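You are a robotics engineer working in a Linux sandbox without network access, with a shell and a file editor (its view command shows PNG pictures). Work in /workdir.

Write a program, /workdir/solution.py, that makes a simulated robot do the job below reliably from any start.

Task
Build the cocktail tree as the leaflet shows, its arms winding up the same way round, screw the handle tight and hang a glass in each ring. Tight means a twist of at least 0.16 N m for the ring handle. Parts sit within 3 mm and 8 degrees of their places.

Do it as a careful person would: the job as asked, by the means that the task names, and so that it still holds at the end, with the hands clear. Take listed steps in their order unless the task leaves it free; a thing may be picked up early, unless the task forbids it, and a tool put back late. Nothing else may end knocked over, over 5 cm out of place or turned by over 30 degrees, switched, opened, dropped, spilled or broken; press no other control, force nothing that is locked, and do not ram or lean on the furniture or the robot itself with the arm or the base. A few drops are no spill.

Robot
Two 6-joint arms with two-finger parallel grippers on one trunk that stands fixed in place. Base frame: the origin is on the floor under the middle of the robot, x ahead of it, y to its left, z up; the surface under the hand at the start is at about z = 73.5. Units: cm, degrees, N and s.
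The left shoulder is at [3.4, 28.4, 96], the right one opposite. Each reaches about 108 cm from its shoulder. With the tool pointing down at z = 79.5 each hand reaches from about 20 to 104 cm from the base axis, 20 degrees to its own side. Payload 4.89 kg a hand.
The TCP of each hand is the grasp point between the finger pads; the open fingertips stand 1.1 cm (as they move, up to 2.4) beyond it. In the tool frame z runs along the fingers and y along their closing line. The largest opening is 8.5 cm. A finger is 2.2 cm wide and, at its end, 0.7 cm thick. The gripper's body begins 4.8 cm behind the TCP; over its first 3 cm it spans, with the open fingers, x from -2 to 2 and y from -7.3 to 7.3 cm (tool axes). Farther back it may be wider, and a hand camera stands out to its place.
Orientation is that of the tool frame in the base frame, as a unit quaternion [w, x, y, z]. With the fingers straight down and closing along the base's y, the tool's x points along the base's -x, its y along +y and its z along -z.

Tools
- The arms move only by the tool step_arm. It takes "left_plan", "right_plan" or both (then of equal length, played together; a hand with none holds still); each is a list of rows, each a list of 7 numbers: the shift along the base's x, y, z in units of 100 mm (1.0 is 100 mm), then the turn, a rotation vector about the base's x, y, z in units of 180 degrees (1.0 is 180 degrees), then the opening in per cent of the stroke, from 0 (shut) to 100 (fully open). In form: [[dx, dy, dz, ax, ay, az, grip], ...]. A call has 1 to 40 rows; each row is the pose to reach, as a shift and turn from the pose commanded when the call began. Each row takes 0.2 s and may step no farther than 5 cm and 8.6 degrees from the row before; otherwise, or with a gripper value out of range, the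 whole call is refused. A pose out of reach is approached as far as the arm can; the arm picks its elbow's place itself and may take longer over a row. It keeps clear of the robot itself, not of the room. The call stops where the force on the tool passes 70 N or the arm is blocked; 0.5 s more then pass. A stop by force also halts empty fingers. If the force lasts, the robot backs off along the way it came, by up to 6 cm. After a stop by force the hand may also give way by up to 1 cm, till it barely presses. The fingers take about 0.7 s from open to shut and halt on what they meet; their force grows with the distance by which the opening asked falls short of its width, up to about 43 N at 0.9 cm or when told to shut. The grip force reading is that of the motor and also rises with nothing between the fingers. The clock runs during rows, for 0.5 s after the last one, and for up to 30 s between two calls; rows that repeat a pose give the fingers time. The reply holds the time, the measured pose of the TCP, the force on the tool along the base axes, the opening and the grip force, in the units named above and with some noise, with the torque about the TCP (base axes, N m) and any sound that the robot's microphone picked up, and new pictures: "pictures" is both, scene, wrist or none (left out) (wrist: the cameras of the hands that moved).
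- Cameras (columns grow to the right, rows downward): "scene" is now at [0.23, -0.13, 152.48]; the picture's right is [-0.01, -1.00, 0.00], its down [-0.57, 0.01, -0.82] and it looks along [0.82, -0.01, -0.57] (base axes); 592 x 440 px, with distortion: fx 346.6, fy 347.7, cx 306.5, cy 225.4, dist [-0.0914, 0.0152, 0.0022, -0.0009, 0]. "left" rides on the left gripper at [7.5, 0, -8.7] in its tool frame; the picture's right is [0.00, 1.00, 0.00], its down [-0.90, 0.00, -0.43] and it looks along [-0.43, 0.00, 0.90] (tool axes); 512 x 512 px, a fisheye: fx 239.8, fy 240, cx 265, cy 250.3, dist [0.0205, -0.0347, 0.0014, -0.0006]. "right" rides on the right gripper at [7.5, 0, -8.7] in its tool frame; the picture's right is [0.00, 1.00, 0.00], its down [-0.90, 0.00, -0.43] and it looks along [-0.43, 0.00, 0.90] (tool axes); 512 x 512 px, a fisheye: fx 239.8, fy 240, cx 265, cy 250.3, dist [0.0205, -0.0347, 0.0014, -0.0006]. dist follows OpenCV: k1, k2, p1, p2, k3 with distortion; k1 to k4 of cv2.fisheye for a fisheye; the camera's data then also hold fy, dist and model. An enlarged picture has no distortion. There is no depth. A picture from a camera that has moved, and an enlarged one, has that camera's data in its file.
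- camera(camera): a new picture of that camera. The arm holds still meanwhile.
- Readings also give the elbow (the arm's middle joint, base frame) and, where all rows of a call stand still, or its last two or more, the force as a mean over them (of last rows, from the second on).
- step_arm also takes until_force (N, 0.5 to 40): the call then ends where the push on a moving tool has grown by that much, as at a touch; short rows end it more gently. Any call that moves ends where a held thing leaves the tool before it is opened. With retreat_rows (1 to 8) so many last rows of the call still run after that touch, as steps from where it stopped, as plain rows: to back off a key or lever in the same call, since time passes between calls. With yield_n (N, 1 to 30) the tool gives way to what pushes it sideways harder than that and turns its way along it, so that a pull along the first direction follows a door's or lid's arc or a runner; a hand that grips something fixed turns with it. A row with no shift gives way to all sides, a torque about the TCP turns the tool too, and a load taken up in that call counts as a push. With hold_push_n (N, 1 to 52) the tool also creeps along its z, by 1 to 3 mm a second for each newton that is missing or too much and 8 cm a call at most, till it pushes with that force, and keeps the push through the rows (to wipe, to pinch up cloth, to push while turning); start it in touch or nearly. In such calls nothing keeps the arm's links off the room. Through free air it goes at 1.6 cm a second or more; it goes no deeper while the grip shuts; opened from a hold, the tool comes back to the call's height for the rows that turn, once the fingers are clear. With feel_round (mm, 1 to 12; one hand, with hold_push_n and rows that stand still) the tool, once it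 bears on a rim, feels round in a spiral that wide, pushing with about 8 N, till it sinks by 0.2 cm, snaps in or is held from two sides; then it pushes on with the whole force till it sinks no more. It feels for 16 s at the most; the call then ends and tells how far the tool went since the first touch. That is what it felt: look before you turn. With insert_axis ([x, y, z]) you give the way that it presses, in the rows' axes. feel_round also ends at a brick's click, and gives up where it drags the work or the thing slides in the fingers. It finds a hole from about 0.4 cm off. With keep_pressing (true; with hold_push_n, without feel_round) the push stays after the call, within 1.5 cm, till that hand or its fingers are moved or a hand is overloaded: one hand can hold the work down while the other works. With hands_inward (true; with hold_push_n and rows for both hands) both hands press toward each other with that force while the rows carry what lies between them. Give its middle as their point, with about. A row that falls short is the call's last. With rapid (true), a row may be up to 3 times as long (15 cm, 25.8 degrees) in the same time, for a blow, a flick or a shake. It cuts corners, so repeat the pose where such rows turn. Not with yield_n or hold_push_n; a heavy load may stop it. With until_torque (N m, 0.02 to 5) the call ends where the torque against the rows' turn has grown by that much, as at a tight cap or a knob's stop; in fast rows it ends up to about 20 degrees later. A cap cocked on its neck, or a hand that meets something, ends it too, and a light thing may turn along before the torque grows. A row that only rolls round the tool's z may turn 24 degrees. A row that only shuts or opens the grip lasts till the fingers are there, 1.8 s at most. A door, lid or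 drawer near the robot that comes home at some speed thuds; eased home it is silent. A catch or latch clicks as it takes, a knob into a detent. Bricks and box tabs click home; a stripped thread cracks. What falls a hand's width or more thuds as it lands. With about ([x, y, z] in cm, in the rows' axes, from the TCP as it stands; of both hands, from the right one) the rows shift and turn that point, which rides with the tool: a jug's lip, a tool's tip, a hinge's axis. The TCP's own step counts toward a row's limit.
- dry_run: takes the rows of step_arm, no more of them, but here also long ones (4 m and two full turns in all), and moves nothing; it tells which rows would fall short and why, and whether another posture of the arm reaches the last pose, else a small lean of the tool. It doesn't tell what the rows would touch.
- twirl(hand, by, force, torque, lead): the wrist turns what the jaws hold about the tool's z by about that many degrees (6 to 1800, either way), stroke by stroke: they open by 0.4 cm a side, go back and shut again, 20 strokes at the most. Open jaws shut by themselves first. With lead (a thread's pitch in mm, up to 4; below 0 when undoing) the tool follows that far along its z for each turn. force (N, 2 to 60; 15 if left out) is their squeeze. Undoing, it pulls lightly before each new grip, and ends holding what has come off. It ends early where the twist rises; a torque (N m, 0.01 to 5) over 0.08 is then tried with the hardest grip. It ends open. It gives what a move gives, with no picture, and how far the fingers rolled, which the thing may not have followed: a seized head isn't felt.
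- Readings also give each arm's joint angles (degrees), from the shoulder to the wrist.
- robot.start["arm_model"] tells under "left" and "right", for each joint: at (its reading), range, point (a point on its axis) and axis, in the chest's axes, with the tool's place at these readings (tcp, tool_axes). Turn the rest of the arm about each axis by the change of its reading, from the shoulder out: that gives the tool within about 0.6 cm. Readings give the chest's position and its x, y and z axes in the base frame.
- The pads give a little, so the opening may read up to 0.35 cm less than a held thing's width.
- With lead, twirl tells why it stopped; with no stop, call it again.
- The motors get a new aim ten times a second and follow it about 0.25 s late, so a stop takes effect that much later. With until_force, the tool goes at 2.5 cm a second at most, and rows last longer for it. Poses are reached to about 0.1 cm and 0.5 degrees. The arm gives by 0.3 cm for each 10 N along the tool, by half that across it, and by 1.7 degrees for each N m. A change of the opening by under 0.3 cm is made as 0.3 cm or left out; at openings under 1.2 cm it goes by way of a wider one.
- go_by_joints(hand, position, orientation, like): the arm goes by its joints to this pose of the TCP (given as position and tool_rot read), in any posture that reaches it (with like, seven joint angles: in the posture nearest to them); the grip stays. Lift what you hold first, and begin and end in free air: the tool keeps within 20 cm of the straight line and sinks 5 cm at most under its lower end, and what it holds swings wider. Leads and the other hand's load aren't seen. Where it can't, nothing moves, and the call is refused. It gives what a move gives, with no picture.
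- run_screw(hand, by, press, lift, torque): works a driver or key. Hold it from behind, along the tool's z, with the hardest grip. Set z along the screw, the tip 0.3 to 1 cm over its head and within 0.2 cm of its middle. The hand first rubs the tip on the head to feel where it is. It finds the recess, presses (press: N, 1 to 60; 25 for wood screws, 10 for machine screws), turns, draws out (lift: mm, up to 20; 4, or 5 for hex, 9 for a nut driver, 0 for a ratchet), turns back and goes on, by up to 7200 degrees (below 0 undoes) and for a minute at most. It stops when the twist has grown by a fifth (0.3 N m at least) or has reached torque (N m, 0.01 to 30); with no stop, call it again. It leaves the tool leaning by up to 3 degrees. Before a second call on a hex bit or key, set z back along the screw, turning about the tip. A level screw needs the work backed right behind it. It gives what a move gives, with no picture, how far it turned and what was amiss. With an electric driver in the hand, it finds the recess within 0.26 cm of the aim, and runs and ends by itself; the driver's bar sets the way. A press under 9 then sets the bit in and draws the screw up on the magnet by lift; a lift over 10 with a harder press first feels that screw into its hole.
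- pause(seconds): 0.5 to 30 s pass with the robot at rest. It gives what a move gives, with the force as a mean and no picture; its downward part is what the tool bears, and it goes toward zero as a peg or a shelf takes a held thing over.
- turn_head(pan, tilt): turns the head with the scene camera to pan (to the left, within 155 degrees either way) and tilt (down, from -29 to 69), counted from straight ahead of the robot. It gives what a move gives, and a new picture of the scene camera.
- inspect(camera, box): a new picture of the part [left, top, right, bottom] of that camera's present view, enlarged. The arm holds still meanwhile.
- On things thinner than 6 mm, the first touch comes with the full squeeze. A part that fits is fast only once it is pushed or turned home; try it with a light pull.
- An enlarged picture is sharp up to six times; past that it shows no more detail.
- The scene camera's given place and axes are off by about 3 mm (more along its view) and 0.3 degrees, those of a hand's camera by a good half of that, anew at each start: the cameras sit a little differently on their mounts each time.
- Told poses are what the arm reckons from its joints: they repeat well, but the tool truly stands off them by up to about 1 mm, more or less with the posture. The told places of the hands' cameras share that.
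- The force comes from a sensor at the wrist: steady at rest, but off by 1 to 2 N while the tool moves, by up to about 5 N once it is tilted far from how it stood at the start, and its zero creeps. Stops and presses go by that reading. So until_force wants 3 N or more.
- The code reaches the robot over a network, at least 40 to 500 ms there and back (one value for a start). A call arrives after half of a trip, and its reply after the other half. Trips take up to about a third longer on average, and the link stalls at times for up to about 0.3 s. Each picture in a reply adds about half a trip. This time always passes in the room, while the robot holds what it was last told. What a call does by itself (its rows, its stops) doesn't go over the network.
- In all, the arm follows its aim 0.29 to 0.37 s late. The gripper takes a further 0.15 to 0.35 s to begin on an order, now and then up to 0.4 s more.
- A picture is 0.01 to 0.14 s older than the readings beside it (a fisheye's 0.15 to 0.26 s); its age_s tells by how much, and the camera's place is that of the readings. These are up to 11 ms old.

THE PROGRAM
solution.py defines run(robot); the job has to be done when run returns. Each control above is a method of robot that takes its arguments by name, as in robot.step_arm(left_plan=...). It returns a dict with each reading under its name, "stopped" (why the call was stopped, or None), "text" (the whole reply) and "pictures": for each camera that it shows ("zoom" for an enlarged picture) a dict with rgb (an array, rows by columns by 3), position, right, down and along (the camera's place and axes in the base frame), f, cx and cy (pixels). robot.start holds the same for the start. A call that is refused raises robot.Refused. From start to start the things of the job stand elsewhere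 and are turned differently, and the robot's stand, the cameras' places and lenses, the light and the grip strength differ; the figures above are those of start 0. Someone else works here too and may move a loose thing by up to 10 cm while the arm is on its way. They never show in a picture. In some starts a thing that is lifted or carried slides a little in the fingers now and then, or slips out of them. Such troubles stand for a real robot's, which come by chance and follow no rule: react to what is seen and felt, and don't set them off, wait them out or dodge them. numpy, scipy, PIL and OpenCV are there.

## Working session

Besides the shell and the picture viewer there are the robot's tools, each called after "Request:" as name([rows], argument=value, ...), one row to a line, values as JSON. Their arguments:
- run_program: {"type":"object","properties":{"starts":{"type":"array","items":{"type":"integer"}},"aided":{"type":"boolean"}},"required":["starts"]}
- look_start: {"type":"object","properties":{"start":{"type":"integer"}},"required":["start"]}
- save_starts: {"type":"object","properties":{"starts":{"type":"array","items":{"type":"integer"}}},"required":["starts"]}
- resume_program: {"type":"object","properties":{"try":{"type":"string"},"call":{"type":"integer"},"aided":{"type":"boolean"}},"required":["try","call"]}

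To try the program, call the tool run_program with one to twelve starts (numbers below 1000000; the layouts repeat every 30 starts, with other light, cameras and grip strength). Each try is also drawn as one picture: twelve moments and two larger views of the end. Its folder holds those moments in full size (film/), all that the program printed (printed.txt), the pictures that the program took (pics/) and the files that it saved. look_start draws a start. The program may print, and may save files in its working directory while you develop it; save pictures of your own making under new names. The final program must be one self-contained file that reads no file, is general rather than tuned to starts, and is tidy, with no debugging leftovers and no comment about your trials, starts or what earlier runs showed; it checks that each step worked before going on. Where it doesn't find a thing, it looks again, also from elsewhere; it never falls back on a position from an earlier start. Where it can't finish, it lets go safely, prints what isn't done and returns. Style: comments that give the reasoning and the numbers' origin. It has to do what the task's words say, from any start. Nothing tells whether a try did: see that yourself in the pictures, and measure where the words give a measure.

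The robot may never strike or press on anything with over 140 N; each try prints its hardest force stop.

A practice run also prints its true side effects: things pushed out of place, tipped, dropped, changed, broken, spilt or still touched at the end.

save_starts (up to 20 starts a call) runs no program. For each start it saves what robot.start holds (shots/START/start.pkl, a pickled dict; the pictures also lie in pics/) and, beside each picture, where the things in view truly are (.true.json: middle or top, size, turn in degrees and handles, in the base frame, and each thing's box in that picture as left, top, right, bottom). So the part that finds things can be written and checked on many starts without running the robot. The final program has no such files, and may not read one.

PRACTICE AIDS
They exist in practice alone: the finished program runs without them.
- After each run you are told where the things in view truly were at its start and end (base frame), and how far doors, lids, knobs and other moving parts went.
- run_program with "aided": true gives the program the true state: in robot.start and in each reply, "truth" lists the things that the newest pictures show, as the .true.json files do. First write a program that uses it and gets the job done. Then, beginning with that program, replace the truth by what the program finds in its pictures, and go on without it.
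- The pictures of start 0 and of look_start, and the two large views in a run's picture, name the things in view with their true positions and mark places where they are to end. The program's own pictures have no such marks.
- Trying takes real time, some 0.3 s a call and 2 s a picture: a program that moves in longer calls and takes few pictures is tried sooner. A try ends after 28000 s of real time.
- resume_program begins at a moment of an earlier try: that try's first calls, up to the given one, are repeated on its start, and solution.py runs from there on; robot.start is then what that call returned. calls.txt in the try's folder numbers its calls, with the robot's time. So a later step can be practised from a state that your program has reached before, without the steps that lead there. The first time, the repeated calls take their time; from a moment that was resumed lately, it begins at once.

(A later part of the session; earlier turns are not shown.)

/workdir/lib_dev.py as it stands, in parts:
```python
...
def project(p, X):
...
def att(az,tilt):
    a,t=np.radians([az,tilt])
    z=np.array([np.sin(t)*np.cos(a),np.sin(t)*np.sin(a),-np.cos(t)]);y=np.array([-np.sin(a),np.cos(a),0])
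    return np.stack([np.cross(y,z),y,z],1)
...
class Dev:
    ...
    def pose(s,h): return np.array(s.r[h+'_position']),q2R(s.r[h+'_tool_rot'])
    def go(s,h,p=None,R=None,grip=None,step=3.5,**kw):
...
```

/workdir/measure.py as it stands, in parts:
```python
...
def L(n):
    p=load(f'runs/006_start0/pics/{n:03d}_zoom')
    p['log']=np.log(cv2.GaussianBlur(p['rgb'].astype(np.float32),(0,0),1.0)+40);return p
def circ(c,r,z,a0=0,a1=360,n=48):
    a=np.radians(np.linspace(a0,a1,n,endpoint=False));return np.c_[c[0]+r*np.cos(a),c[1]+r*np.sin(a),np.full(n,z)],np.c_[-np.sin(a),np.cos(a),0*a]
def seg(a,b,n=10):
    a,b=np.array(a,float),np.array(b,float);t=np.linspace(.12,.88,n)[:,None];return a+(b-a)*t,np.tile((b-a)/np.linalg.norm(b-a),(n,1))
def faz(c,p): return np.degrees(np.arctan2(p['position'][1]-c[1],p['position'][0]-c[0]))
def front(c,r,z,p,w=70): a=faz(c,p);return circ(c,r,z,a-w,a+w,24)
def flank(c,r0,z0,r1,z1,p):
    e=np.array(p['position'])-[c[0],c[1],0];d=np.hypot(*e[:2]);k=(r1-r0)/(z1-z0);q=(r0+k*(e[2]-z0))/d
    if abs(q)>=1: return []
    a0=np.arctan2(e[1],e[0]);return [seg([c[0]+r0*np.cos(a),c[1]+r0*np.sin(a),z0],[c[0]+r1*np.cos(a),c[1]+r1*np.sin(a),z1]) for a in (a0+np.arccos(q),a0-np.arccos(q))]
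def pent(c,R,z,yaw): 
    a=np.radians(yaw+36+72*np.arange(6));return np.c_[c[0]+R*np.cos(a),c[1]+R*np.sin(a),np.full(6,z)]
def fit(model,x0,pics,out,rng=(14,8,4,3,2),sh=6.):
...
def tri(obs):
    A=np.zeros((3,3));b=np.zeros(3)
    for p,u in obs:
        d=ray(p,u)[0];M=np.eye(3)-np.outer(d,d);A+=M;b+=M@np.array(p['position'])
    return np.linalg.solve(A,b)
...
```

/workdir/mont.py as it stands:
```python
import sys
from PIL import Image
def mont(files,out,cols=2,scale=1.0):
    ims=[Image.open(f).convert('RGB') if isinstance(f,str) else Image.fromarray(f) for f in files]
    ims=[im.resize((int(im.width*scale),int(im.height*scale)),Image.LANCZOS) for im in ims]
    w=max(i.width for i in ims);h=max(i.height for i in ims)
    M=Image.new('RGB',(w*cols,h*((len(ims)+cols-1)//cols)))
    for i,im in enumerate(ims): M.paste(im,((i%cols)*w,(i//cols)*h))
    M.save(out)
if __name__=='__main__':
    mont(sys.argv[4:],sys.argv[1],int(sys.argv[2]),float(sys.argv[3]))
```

View /workdir/tmp/a.png

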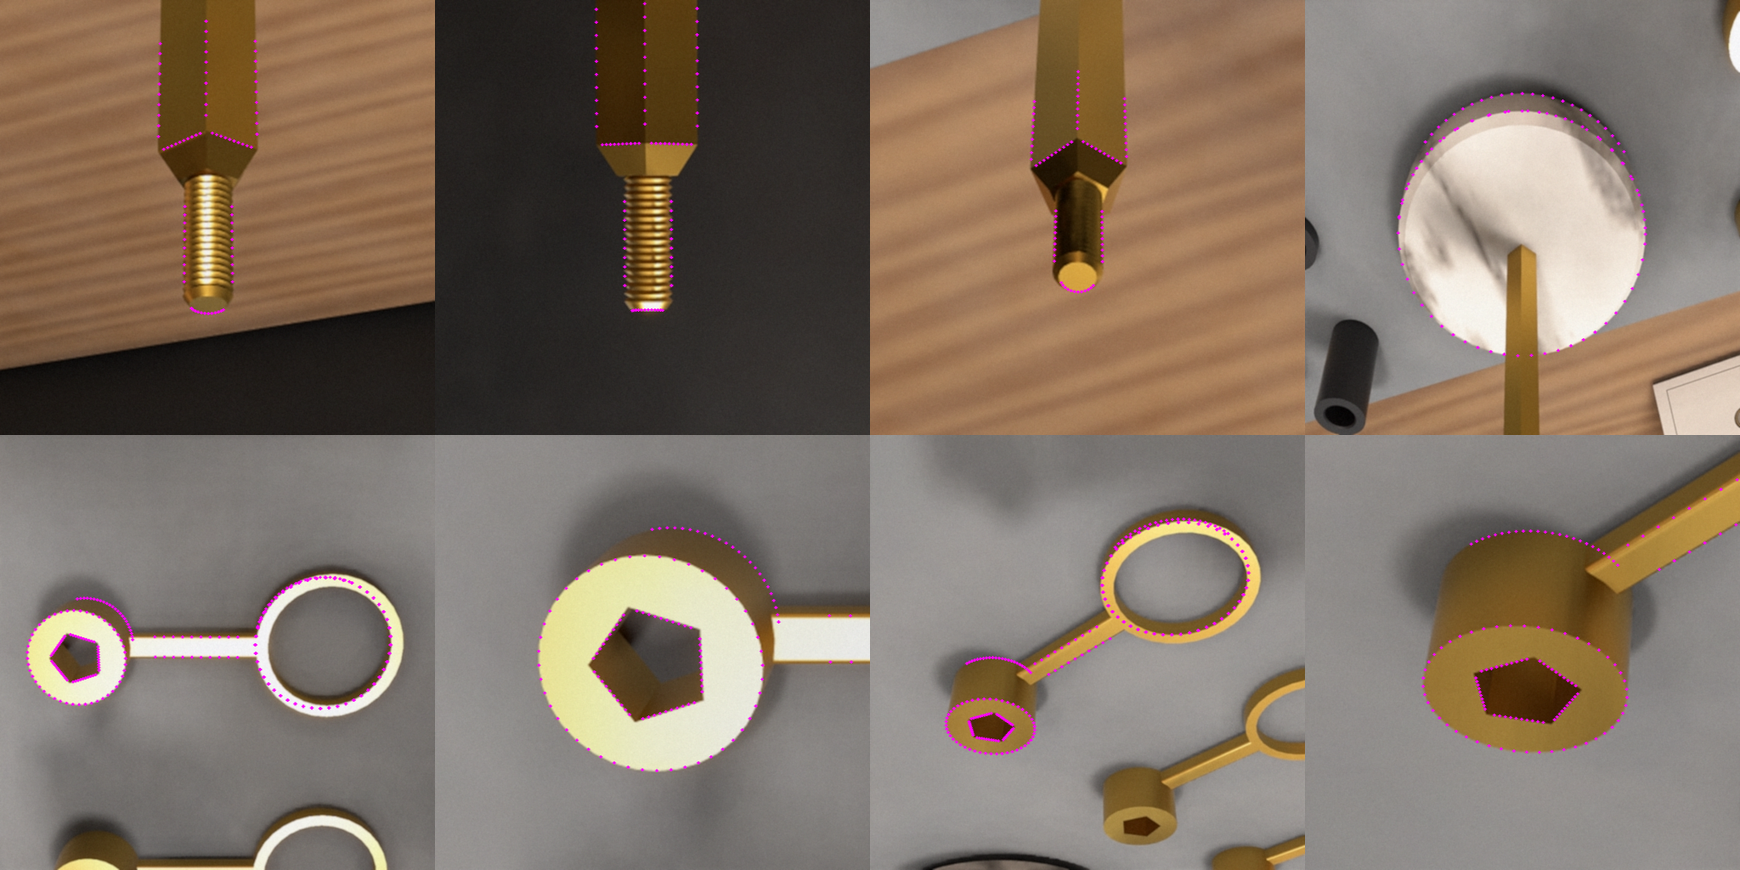

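```bash
cd /workdir; cat > measure2.py <<'EOF'
from measure import *
from mont import mont
out=[]
def shifted(p,d):
    p=dict(p);p['position']=np.array(p['position'])+d[0]*np.array(p['right'])+d[1]*np.array(p['down'])+d[2]*np.array(p['along']);return p
def mount(obs,truth):
    def res(x):
        r=[]
        for p,u,k in obs:
            X=np.array(truth[k],float) if truth[k] is not None else x[3:6]
            r+=list((project(shifted(p,x[:3]),X)[0]-np.array(u)/.9)/p['f']*24)
        return np.r_[r,x[:3]*.2]
    o=least_squares(res,np.r_[0,0,0,87.3,9.1,100.3]);print('mount',np.round(o.x,2),np.round(o.fun,2));return o.x[:3]
dl=mount([(L(7),(220,323),0),(L(12),(230,322),0),(L(17),(222,322),0),(L(20),(226,327),0),(L(24),(219,292),0),(L(28),(228,241),1),(L(32),(233,268),1)],{0:None,1:(72.8,22.5,76.4)})
dr=mount([(L(43),(1297.5-1064,239),0),(L(47),(763-532,698-460),0),(L(44),(1845-1596,220),1),(L(48),(1317-1064,696-460),1)],{0:(75.8,-4,75.4),1:(90.3,-11,75.2)})
LL=lambda n:shifted(L(n),dl);LR=lambda n:shifted(L(n),dr)
def arm(v,p):
    c=np.array([v['x'],v['y']]);a=np.radians(v['yaw']);e=np.array([np.cos(a),np.sin(a)]);n=np.array([-e[1],e[0]]);A=pent(c,v['R'],v['z']+2,v['yaw']);d=c+e*v['L'];z=v['z']
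    C=[circ(c,v['r'],z+2),front(c,v['r'],z,p,40),circ(d,v['ro'],z+v['h']),circ(d,v['ri'],z+v['h']),front(d,v['ro'],z+v['h0'],p,50)]+[seg(A[k],A[k+1]) for k in range(5)]
    for s in (1,-1): C.append(seg([*(c+e*2+n*s*v['w']),z+v['hs']],[*(c+e*5.8+n*s*v['w']),z+v['hs']]))
    return C
fit(arm,dict(x=72.8,y=22.5,z=74.4,yaw=90,R=.9,r=1.6,L=8.45,ro=2.55,ri=2.1,h=.5,h0=0,hs=.5,w=.35),[LL(n) for n in (27,28,31,32)],out,rng=(7,5,4,3,2))
def ringp(v,p):
    c=(v['x'],v['y']);return [circ(c,v['r'],v['z']+v['h']),circ(c,v['ri'],v['z']+v['h']),front(c,v['r'],v['z'],p,70)]
fit(ringp,dict(x=75.8,y=-4,z=74.4,h=1,r=1.6,ri=1.02),[LR(43),LR(47)],out,rng=(8,6,4,3,2))
fit(ringp,dict(x=90.3,y=-11,z=74.4,h=.8,r=1.8,ri=.5),[LR(44),LR(48)],out,rng=(8,6,4,3,2))
def base(v,p):
    c=(v['x'],v['y']);return [front(c,v['R'],v['z0'],p,50),front(c,v['r'],v['z1'],p,80),circ(c,v['R'],v['z2'])]
fit(base,dict(x=87.3,y=9.2,R=7,r=6.6,z0=74.4,z1=76.6,z2=76.2),[LL(8),LL(13)],out,sh=1.,rng=(4,3,2))
def post(v,p):
    c=(v['x'],v['y']);A=pent(c,v['R'],v['zs'],v['yaw']);B=pent(c,v['R2'],v['z2'],v['yaw']);a=faz(c,p);C=[]
    face=[np.cos(np.radians(-90+72*(k+1)-faz((87.3,9.2),p)))>0.1 for k in range(5)]
    for k in range(5):
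        if face[k]: C.append(seg(A[k],A[k+1]));C.append(seg(B[k],B[k+1]))
        if face[k] or face[k-1]: C.append(seg(A[k],A[k]-[0,0,2.5]));C.append(seg(A[k],B[k]))
    C+=flank(c,v['r'],v['zs']+.7,v['r'],v['zt']-.2,p)
    C.append(circ(c,v['rt'],v['zt'],a+110,a+250,12))
    return C
fit(post,dict(x=87.35,y=9.1,zt=100.4,zs=97.7,R=.86,R2=.5,z2=98.2,yaw=-90,r=.39,rt=.3),[LL(n) for n in (7,12,17,20,24)],out,rng=(10,6,4,3,2))
# handle and glass: grids for reading the profile by eye
def grid(p,c,zs,rs):
    im=p['rgb'].copy();a=np.radians(faz(c,p)+90)
    for z in zs:
        for r in rs:
            u=project(p,[c[0]+r*np.cos(a),c[1]+r*np.sin(a),74.4+z])[0];cv2.circle(im,(int(u[0]),int(u[1])),1,(0,255,255) if r else (255,0,0),-1)
    return im
print(tri([(LL(36),(312/.9,130/.9)),(LL(39),((874-532)/.9,238/.9))]))
mont([out[i] for i in (0,2,5,7,8,14)]+[grid(LL(34),(69.8,43.2),range(8),range(-3,4)),grid(LR(52),(72.3,-23),range(11),range(-3,4))],'tmp/a.png',4,.9)
EOF
python3 measure2.py
```

```text
mount [-4.0000e-02  1.7000e-01 -3.5000e-01  8.7370e+01  9.0400e+00  1.0057e+02] [ 0.03 -0.03  0.04  0.05  0.03 -0.04 -0.11  0.02  0.05  0.01  0.01 -0.06
 -0.07  0.07 -0.01  0.03 -0.07]
mount [-7.000e-02 -1.200e-01  1.000e-02  8.730e+01  9.100e+00  1.003e+02] [-0.04 -0.02  0.04  0.   -0.03  0.01  0.02  0.   -0.01 -0.02  0.  ]
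{'x': 72.89, 'y': 22.505, 'z': 74.393, 'yaw': 89.948, 'R': 0.894, 'r': 1.618, 'L': 8.565, 'ro': 2.588, 'ri': 2.144, 'h': 0.542, 'h0': -0.022, 'hs': 0.548, 'w': 0.367} [ 1.5 -0.1 -1.7  0.4  0.2 -1.8  0.9 -4.2] med 0.03
{'x': 75.841, 'y': -3.969, 'z': 74.436, 'h': 0.984, 'r': 1.594, 'ri': 1.017} [ 0.4  0.4 -2.6  0.9] med 0.22
{'x': 90.37, 'y': -10.997, 'z': 74.341, 'h': 0.78, 'r': 1.81, 'ri': 0.446} [-0.2  1.7 -0.6  5. ] med 0.43
{'x': 87.384, 'y': 9.046, 'R': 7.092, 'r': 6.669, 'z0': 74.577, 'z1': 76.741, 'z2': 76.341} [ 0.   0.1 -0.1 -1.1] med 0.17
{'x': 87.343, 'y': 9.066, 'zt': 100.485, 'zs': 97.865, 'R': 0.868, 'R2': 0.484, 'z2': 98.428, 'yaw': -89.429, 'r': 0.386, 'rt': 0.388} [-3.2  2.1  0.1 -3.8 -5.5  3.   5.7 -3.4 -4.   2.4] med 0.25
[69.79879032 43.54153041 76.19085159]
```

View /workdir/tmp/a.png

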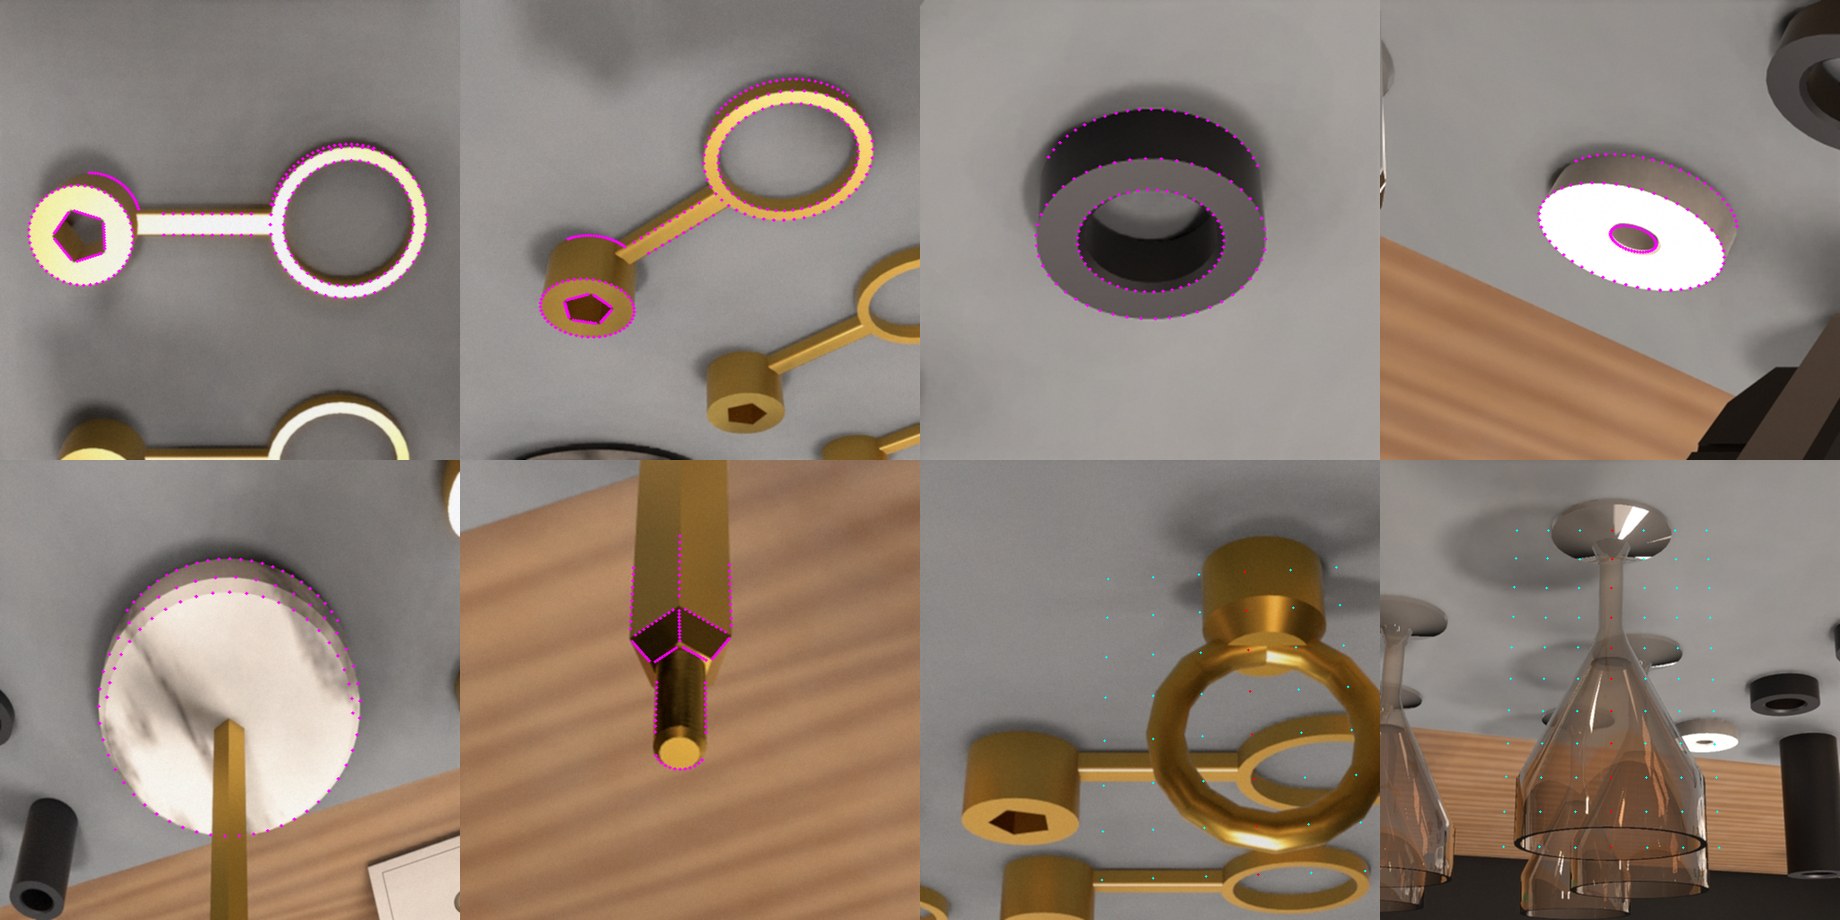

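```bash
cd /workdir; cat > measure3.py <<'EOF'
from measure import *
from mont import mont
out=[]
def shifted(p,d):
    p=dict(p);p['position']=np.array(p['position'])+d[0]*np.array(p['right'])+d[1]*np.array(p['down'])+d[2]*np.array(p['along']);return p
LL=lambda n:shifted(L(n),[-.04,.17,-.2]);LR=lambda n:shifted(L(n),[-.07,-.12,0])
def handle(v,p):
    c=np.array([v['x'],v['y']]);z=v['z'];C=[front(c,v['r'],z,p,70),front(c,v['r'],z+v['h1'],p,70),front(c,v['r2'],z+v['h2'],p,40)]+flank(c,v['r'],z,v['r'],z+v['h1'],p)
    a=np.radians(v['yaw']);e=np.array([np.cos(a),np.sin(a),0]);t=np.radians(np.linspace(-50,230,40))[:,None]
    M=np.array([*c,z+v['hc']])+v['R']*(np.cos(t)*e+np.sin(t)*np.array([0,0,1]));T=-np.sin(t)*e+np.cos(t)*np.array([0,0,1])
    N=np.cross(T,M-p['position']);N/=np.linalg.norm(N,axis=1,keepdims=True)
    return C+[(M+N*v['rt'],T),(M-N*v['rt'],T)]
fit(handle,dict(x=69.8,y=43.5,z=74.4,r=1.2,h1=1.5,r2=.8,h2=2.2,hc=4.1,R=2.05,rt=.42,yaw=90),[LL(n) for n in (34,36,39)],out,rng=(14,10,8,6,4,3,2))
def glass(v,p):
    c=(v['x'],v['y']);z=74.4
    C=[front(c,v['rf'],z+v['hf'],p,100),circ(c,v['r'],z+v['h']),circ(c,v['ri'],z+v['h'])]
    if p['along'][2]>-.8: C+=flank(c,v['rs'],z+1,v['rs'],z+3,p)+flank(c,v['r0'],z+4,v['r'],z+v['h1'],p)+flank(c,v['r'],z+v['h1'],v['r'],z+v['h'],p)
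    else: C=C[1:]
    return C
fit(glass,dict(x=72.3,y=-23,rf=1.95,hf=.1,r=2.7,ri=2.5,h=10,rs=.38,r0=.65,h1=8.4),[LR(52),LR(54)],out,rng=(5,4,3,2))
mont(out[:4],'tmp/a.png',4,.9)
EOF
python3 measure3.py
```

```text
{'x': 69.837, 'y': 43.509, 'z': 74.301, 'r': 1.285, 'h1': 1.489, 'r2': 0.949, 'h2': 2.608, 'hc': 4.016, 'R': 2.086, 'rt': 0.379, 'yaw': 90.113} [ 2.1  3.3  0.4 -4.3  0.3  1.5] med 0.26
{'x': 72.826, 'y': -22.941, 'rf': 1.898, 'hf': -0.464, 'r': 2.725, 'ri': 2.535, 'h': 9.76, 'rs': 0.369, 'r0': 0.772, 'h1': 8.335} [  3.    3.9  -1.4 -23.4] med 0.27
```

View /workdir/tmp/a.png

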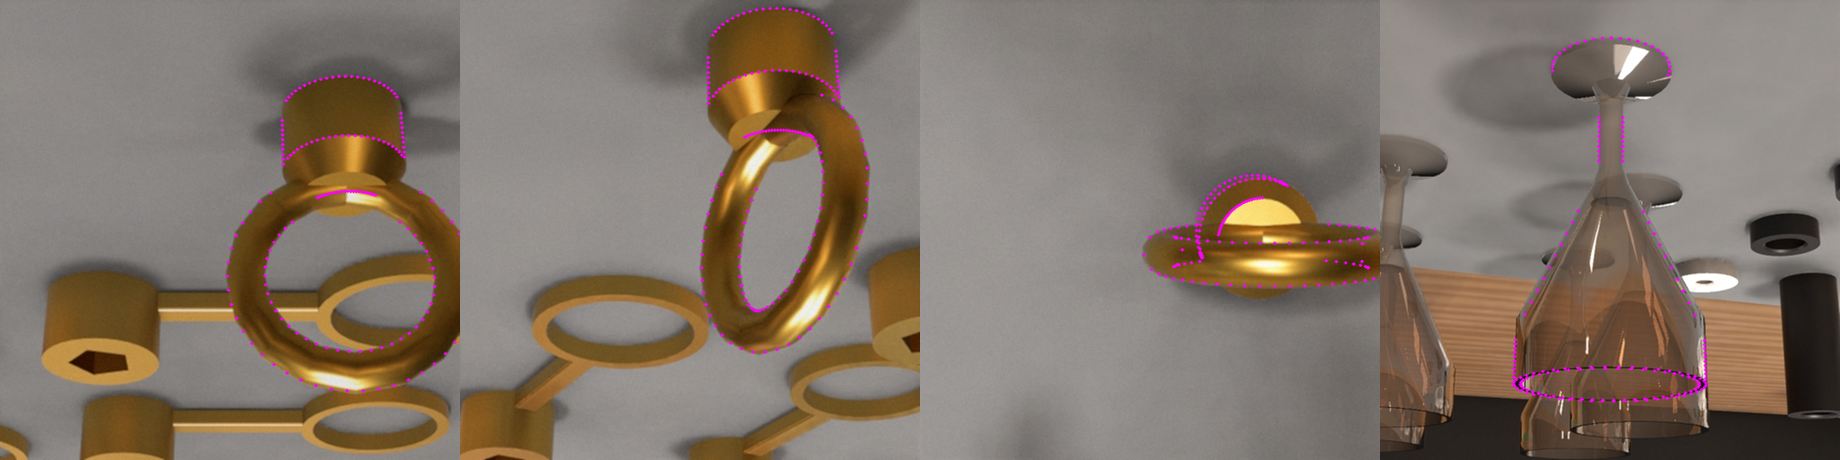

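```bash
cd /workdir
cat lib_dev.py > solution.py; cat >> solution.py <<'EOF'
def run(robot):
    D=Dev(robot)
    D.go('right',[50,-45,105],att(0,0))
    D.go('left',[55,25,105],att(110,0))
    D.go('left',[72,12,103],att(120,-52))
    print(D.r['left_joint angles'],D.r['text'])
    p0,R0=D.pose('left');cmd=p0.copy()
    def mv(d,n=1,hold=0,**kw):
        nonlocal cmd
        d=np.array(d,float);cmd=cmd+d
        D.r=robot.step_arm(left_plan=[[*(d*min(1,(i+1)/n)/10),0,0,0,40] for i in range(n+hold)],**kw)
        p,R=D.pose('left');print(d,n,hold,'dev',np.round(p-cmd,2),np.round(np.degrees(Rot.from_matrix(R@R0.T).as_rotvec()),2),D.r['left_wrist_force'],D.r['clock'])
    mv([0,0,0]);mv([0,0,0],hold=4)
    for i in range(8): mv([0,0,-2],4)
    mv([0,0,16],8);mv([0,0,0],hold=4)
    for d in ([.03,0,0],)*4+([-.03,0,0],)*4+([0,.05,0],)*3+([0,-.05,0],)*3: mv(d)
    mv([0,0,-16],32,until_force=6)
    for d in ([1,0,0],[-1,0,0],[0,1,0],[0,-1,0],[0,0,1],[0,0,-1]): mv(d,2,2)
    D.go('left',[68,12,90],att(0,0),grip=0)
    for step in (.5,.2,.1):
        D.go('left',[68,12,77.8]);D.go('left',[68,12,76],until_force=4,step=step);r=robot.pause(seconds=.5);print(r['left_position'],r['left_wrist_force'],r['clock'])
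    D.go('left',[68,12,90])
EOF
```

```text
(no output)
```

Request:
run_program(starts=[3])

```text
start 3: the program ran to its end; ended at 75 s after 47 calls; force stops 0; side effects: none; picture: runs/008_start3/film.png
truly, at the start (base frame, cm): long sleeve middle [90.3, -4.5, 78.1], turned -90.0 degrees; ring arm middle [90.8, 27.2, 75.4], turned 90.0 degrees; cordial glass middle [90.8, -18.0, 79.4], turned -90.0 degrees; short spacer middle [82.8, -4.0, 74.9], turned -90.0 degrees; ring arm middle [81.8, 27.2, 75.4], turned 90.0 degrees; cordial glass middle [90.8, -28.0, 79.4], turned -90.0 degrees; short spacer middle [75.8, -4.0, 74.9], turned -90.0 degrees; ring arm middle [72.8, 27.2, 75.4], turned 90.0 degrees; cordial glass middle [81.3, -18.5, 79.4], turned -90.0 degrees; short spacer middle [75.8, -10.5, 74.9], turned -90.0 degrees; ring arm middle [87.8, 42.2, 75.4], turned 90.0 degrees; cordial glass middle [81.3, -28.5, 79.4], turned -90.0 degrees; short spacer middle [82.8, -10.5, 74.9], turned -90.0 degrees; ring arm middle [78.8, 42.2, 75.4], turned 90.0 degrees; cordial glass middle [72.3, -23.0, 79.4], turned -90.0 degrees; top collar middle [90.3, -11.0, 74.8], turned -90.0 degrees
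truly, at the end (base frame, cm): long sleeve middle [90.3, -4.5, 78.1], turned -90.0 degrees; ring arm middle [90.8, 27.2, 75.4], turned 90.0 degrees; cordial glass middle [90.8, -18.0, 79.4], turned -90.0 degrees; short spacer middle [82.8, -4.0, 74.9], turned -90.0 degrees; ring arm middle [81.8, 27.2, 75.4], turned 90.0 degrees; cordial glass middle [90.8, -28.0, 79.4], turned -90.0 degrees; short spacer middle [75.8, -4.0, 74.9], turned -90.0 degrees; ring arm middle [72.8, 27.2, 75.4], turned 90.0 degrees; cordial glass middle [81.3, -18.5, 79.4], turned -90.0 degrees; short spacer middle [75.8, -10.5, 74.9], turned -90.0 degrees; ring arm middle [87.8, 42.2, 75.4], turned 90.0 degrees; cordial glass middle [81.3, -28.5, 79.4], turned -90.0 degrees; short spacer middle [82.8, -10.5, 74.9], turned -90.0 degrees; ring arm middle [78.8, 42.2, 75.4], turned 90.0 degrees; cordial glass middle [72.3, -23.0, 79.4], turned -90.0 degrees; top collar middle [90.3, -11.0, 74.8], turned -90.0 degrees
.   -0.02 -0.04] [-0.22  0.13  0.  ] [1.4, -0.5, -0.6] 34.3
[0.   0.05 0.  ] 1 0 dev [ 0.    0.03 -0.05] [-0.18 -0.01  0.07] [1.2, -1.1, -0.9] 35.2
[0.   0.05 0.  ] 1 0 dev [ 0.   -0.02 -0.05] [-0.18 -0.01  0.07] [1.1, -1.0, -0.8] 36.1
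[0.   0.05 0.  ] 1 0 dev [ 0.01  0.03 -0.04] [-0.22  0.13  0.  ] [1.4, -1.6, -0.7] 37.0
[ 0.   -0.05  0.  ] 1 0 dev [ 0.   -0.04 -0.03] [-0.18 -0.01  0.07] [1.3, -1.4, -0.6] 37.9
[ 0.   -0.05  0.  ] 1 0 dev [ 0.    0.02 -0.04] [-0.22  0.13  0.  ] [1.3, -1.3, -0.8] 38.8
[ 0.   -0.05  0.  ] 1 0 dev [ 0.03 -0.05 -0.05] [-0.18 -0.01  0.07] [1.1, -0.7, -0.6] 39.7
[  0.   0. -16.] 32 0 dev [-0.01 -0.03 -0.05] [-0.18 -0.01  0.07] [0.8, -1.0, 0.0] 46.8
[1. 0. 0.] 2 2 dev [-0.07  0.03 -0.06] [-0.22  0.13  0.  ] [1.1, -0.5, 0.1] 48.4
[-1.  0.  0.] 2 2 dev [ 0.   -0.03 -0.04] [-0.22  0.13  0.  ] [1.7, -0.2, -1.2] 49.9
[0. 1. 0.] 2 2 dev [ 0.05 -0.04 -0.04] [-0.22  0.13  0.  ] [1.7, -1.5, -0.4] 51.4
[ 0. -1.  0.] 2 2 dev [ 0.03 -0.02 -0.02] [-0.18 -0.01  0.07] [1.4, -0.2, -0.4] 52.9
[0. 0. 1.] 2 2 dev [ 0.03 -0.02 -0.03] [-0.18 -0.01  0.07] [0.8, -0.9, -1.2] 54.4
[ 0.  0. -1.] 2 2 dev [ 0.01 -0.02 -0.06] [-0.22  0.13  0.  ] [1.3, -1.2, -0.3] 55.9
left -> [68. 12. 90.] err [-0.05 -0.04  0.  ] [-0.11  0.23 -0.11] F [-0.2, -0.4, 0.0] w 0.0 
left -> [68.  12.  77.8] err [ 0.    0.08 -0.03] [0.   0.11 0.11] F [-0.1, -0.2, 0.0] w 0.0 
left -> [68. 12. 76.] err [ 0.   -0.03  0.81] [ 0.   -0.11  0.11] F [-0.9, -0.5, 1.3] w 0.0 stopped in row 4 (left hand): the force on the tool changed by as much as was asked; the commanded pose now lies on the row's line, as far along as the tool got
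[68.01, 11.98, 76.81] [0.1, -0.3, 0.3] 63.9
left -> [68.  12.  77.8] err [-0.01  0.   -0.08] [0. 0. 0.] F [-0.2, -0.7, -0.5] w 0.0 
left -> [68. 12. 76.] err [ 0.04 -0.02  0.8 ] [0. 0. 0.] F [-0.3, -0.3, 0.7] w 0.0 stopped in row 8 (left hand): the force on the tool changed by as much as was asked; the commanded pose now lies on the row's line, as far along as the tool got
[68.04, 11.98, 76.8] [0.1, -0.2, 0.4] 68.0
left -> [68.  12.  77.8] err [0.03 0.1  0.  ] [0. 0. 0.] F [-0.2, -0.6, -0.5] w 0.0 
left -> [68. 12. 76.] err [-0.03 -0.08  0.81] [0. 0. 0.] F [-0.6, 0.8, 1.2] w 0.0 stopped in row 14 (left hand): the force on the tool changed by as much as was asked; the commanded pose now lies on the row's line, as far along as the tool got
[67.97, 11.92, 76.82] [-0.5, 0.8, 0.4] 73.4
left -> [68. 12. 90.] err [-0.03  0.11 -0.01] [0. 0. 0.] F [-0.5, -0.5, 0.1] w 0.0
```

```bash
cd /workdir; cut -c1-150 $(ls -d runs/*_start3 | tail -1)/printed.txt | head -45 | grep -v "^right_\|^chest"
```

```text
right -> [ 50. -45. 105.] err [-0.04 -0.01  0.01] [ 0.11 -0.23  0.  ] F [0.0, -0.3, -0.7] w 8.51 
left -> [ 55.  25. 105.] err [ 0.    0.05 -0.02] [ 0.03 -0.16 -0.05] F [0.4, -0.6, 0.3] w 8.51 
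left -> [ 72.  12. 103.] err [ 0.02 -0.02  0.07] [ 0.33  0.16 -0.13] F [0.9, 0.1, -0.2] w 8.51 
[0.2, 22.3, 0.0, 102.9, 157.4, 47.2, 133.0] clock: 7.6
left_position: [72.02, 11.98, 103.07]
left_tool_rot: [0.218, 0.779, -0.451, 0.377]
left_wrist_force: [0.9, 0.1, -0.2]
left_wrist_torque: [-0.04, -0.03, -0.08]
left_width: 8.51
left_grasp_force: 0.1
left_joint angles: [0.2, 22.3, 0.0, 102.9, 157.4, 47.2, 133.0]
left_elbow: [22.09, 41.29, 135.29]
left joints allow a turn about the tool's z of: [300.0, -40.0]
head pan, tilt: [4.0, 42.4]
[0. 0. 0.] 1 0 dev [ 0.   -0.03 -0.02] [-0.18 -0.01  0.07] [1.3, 0.2, -0.4] 9.1
[0. 0. 0.] 1 4 dev [ 0.   -0.02 -0.02] [-0.18 -0.01  0.07] [1.0, -0.1, -0.4] 10.8
[ 0.  0. -2.] 4 0 dev [ 0.01 -0.03 -0.06] [-0.22  0.13  0.  ] [0.6, -1.3, -0.2] 12.3
[ 0.  0. -2.] 4 0 dev [ 0.02 -0.02 -0.01] [-0.18 -0.01  0.07] [1.0, -1.0, 0.0] 13.8
[ 0.  0. -2.] 4 0 dev [ 0.   -0.01 -0.04] [-0.22  0.13  0.  ] [1.4, -0.8, -0.2] 15.3
[ 0.  0. -2.] 4 0 dev [ 0.01 -0.03  0.02] [-0.18 -0.01  0.07] [0.8, -0.7, -0.1] 16.9
[ 0.  0. -2.] 4 0 dev [ 0.01 -0.04 -0.06] [-0.22  0.13  0.  ] [0.5, -1.1, 0.3] 18.4
[ 0.  0. -2.] 4 0 dev [ 0.   -0.04 -0.05] [-0.18 -0.01  0.07] [1.2, -0.4, -0.5] 19.9
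[ 0.  0. -2.] 4 0 dev [ 0.   -0.03 -0.04] [-0.22  0.13  0.  ] [0.9, -0.9, 0.3] 21.4
[ 0.  0. -2.] 4 0 dev [-0.01 -0.03 -0.01] [-0.18 -0.01  0.07] [1.3, -0.7, -0.3] 22.9
[ 0.  0. 16.] 8 0 dev [ 0.   -0.01 -0.04] [-0.13  0.08  0.05] [1.7, -1.0, -1.6] 25.2
[0. 0. 0.] 1 4 dev [-0.01 -0.02 -0.06] [-0.18 -0.01  0.07] [1.7, -0.7, -1.3] 26.9
[0.03 0.   0.  ] 1 0 dev [-0.04 -0.02 -0.06] [-0.18 -0.01  0.07] [1.4, -0.8, -1.1] 27.9
[0.03 0.   0.  ] 1 0 dev [ 0.03 -0.02 -0.02] [-0.22  0.13  0.  ] [1.3, -1.2, -1.0] 28.8
[0.03 0.   0.  ] 1 0 dev [ 0.01 -0.03 -0.03] [-0.18 -0.01  0.07] [1.6, -1.6, -0.5] 29.7
[0.03 0.   0.  ] 1 0 dev [-0.02 -0.03 -0.03] [-0.18 -0.01  0.07] [1.5, -1.2, -0.8] 30.6
[-0.03  0.    0.  ] 1 0 dev [ 0.01 -0.02 -0.03] [-0.18 -0.01  0.07] [1.4, -1.0, -0.7] 31.5
[-0.03  0.    0.  ] 1 0 dev [ 0.04 -0.03 -0.03] [-0.18 -0.01  0.07] [1.3, -1.2, -0.8] 32.5
[-0.03  0.    0.  ] 1 0 dev [-0.05 -0.02 -0.03] [-0.18 -0.01  0.07] [1.4, -0.8, -0.7] 33.4
[-0.03  0.    0.  ] 1 0 dev [ 0.   -0.02 -0.04] [-0.22  0.13  0.  ] [1.4, -0.5, -0.6] 34.3
[0.   0.05 0.  ] 1 0 dev [ 0.    0.03 -0.05] [-0.18 -0.01  0.07] [1.2, -1.1, -0.9] 35.2
```

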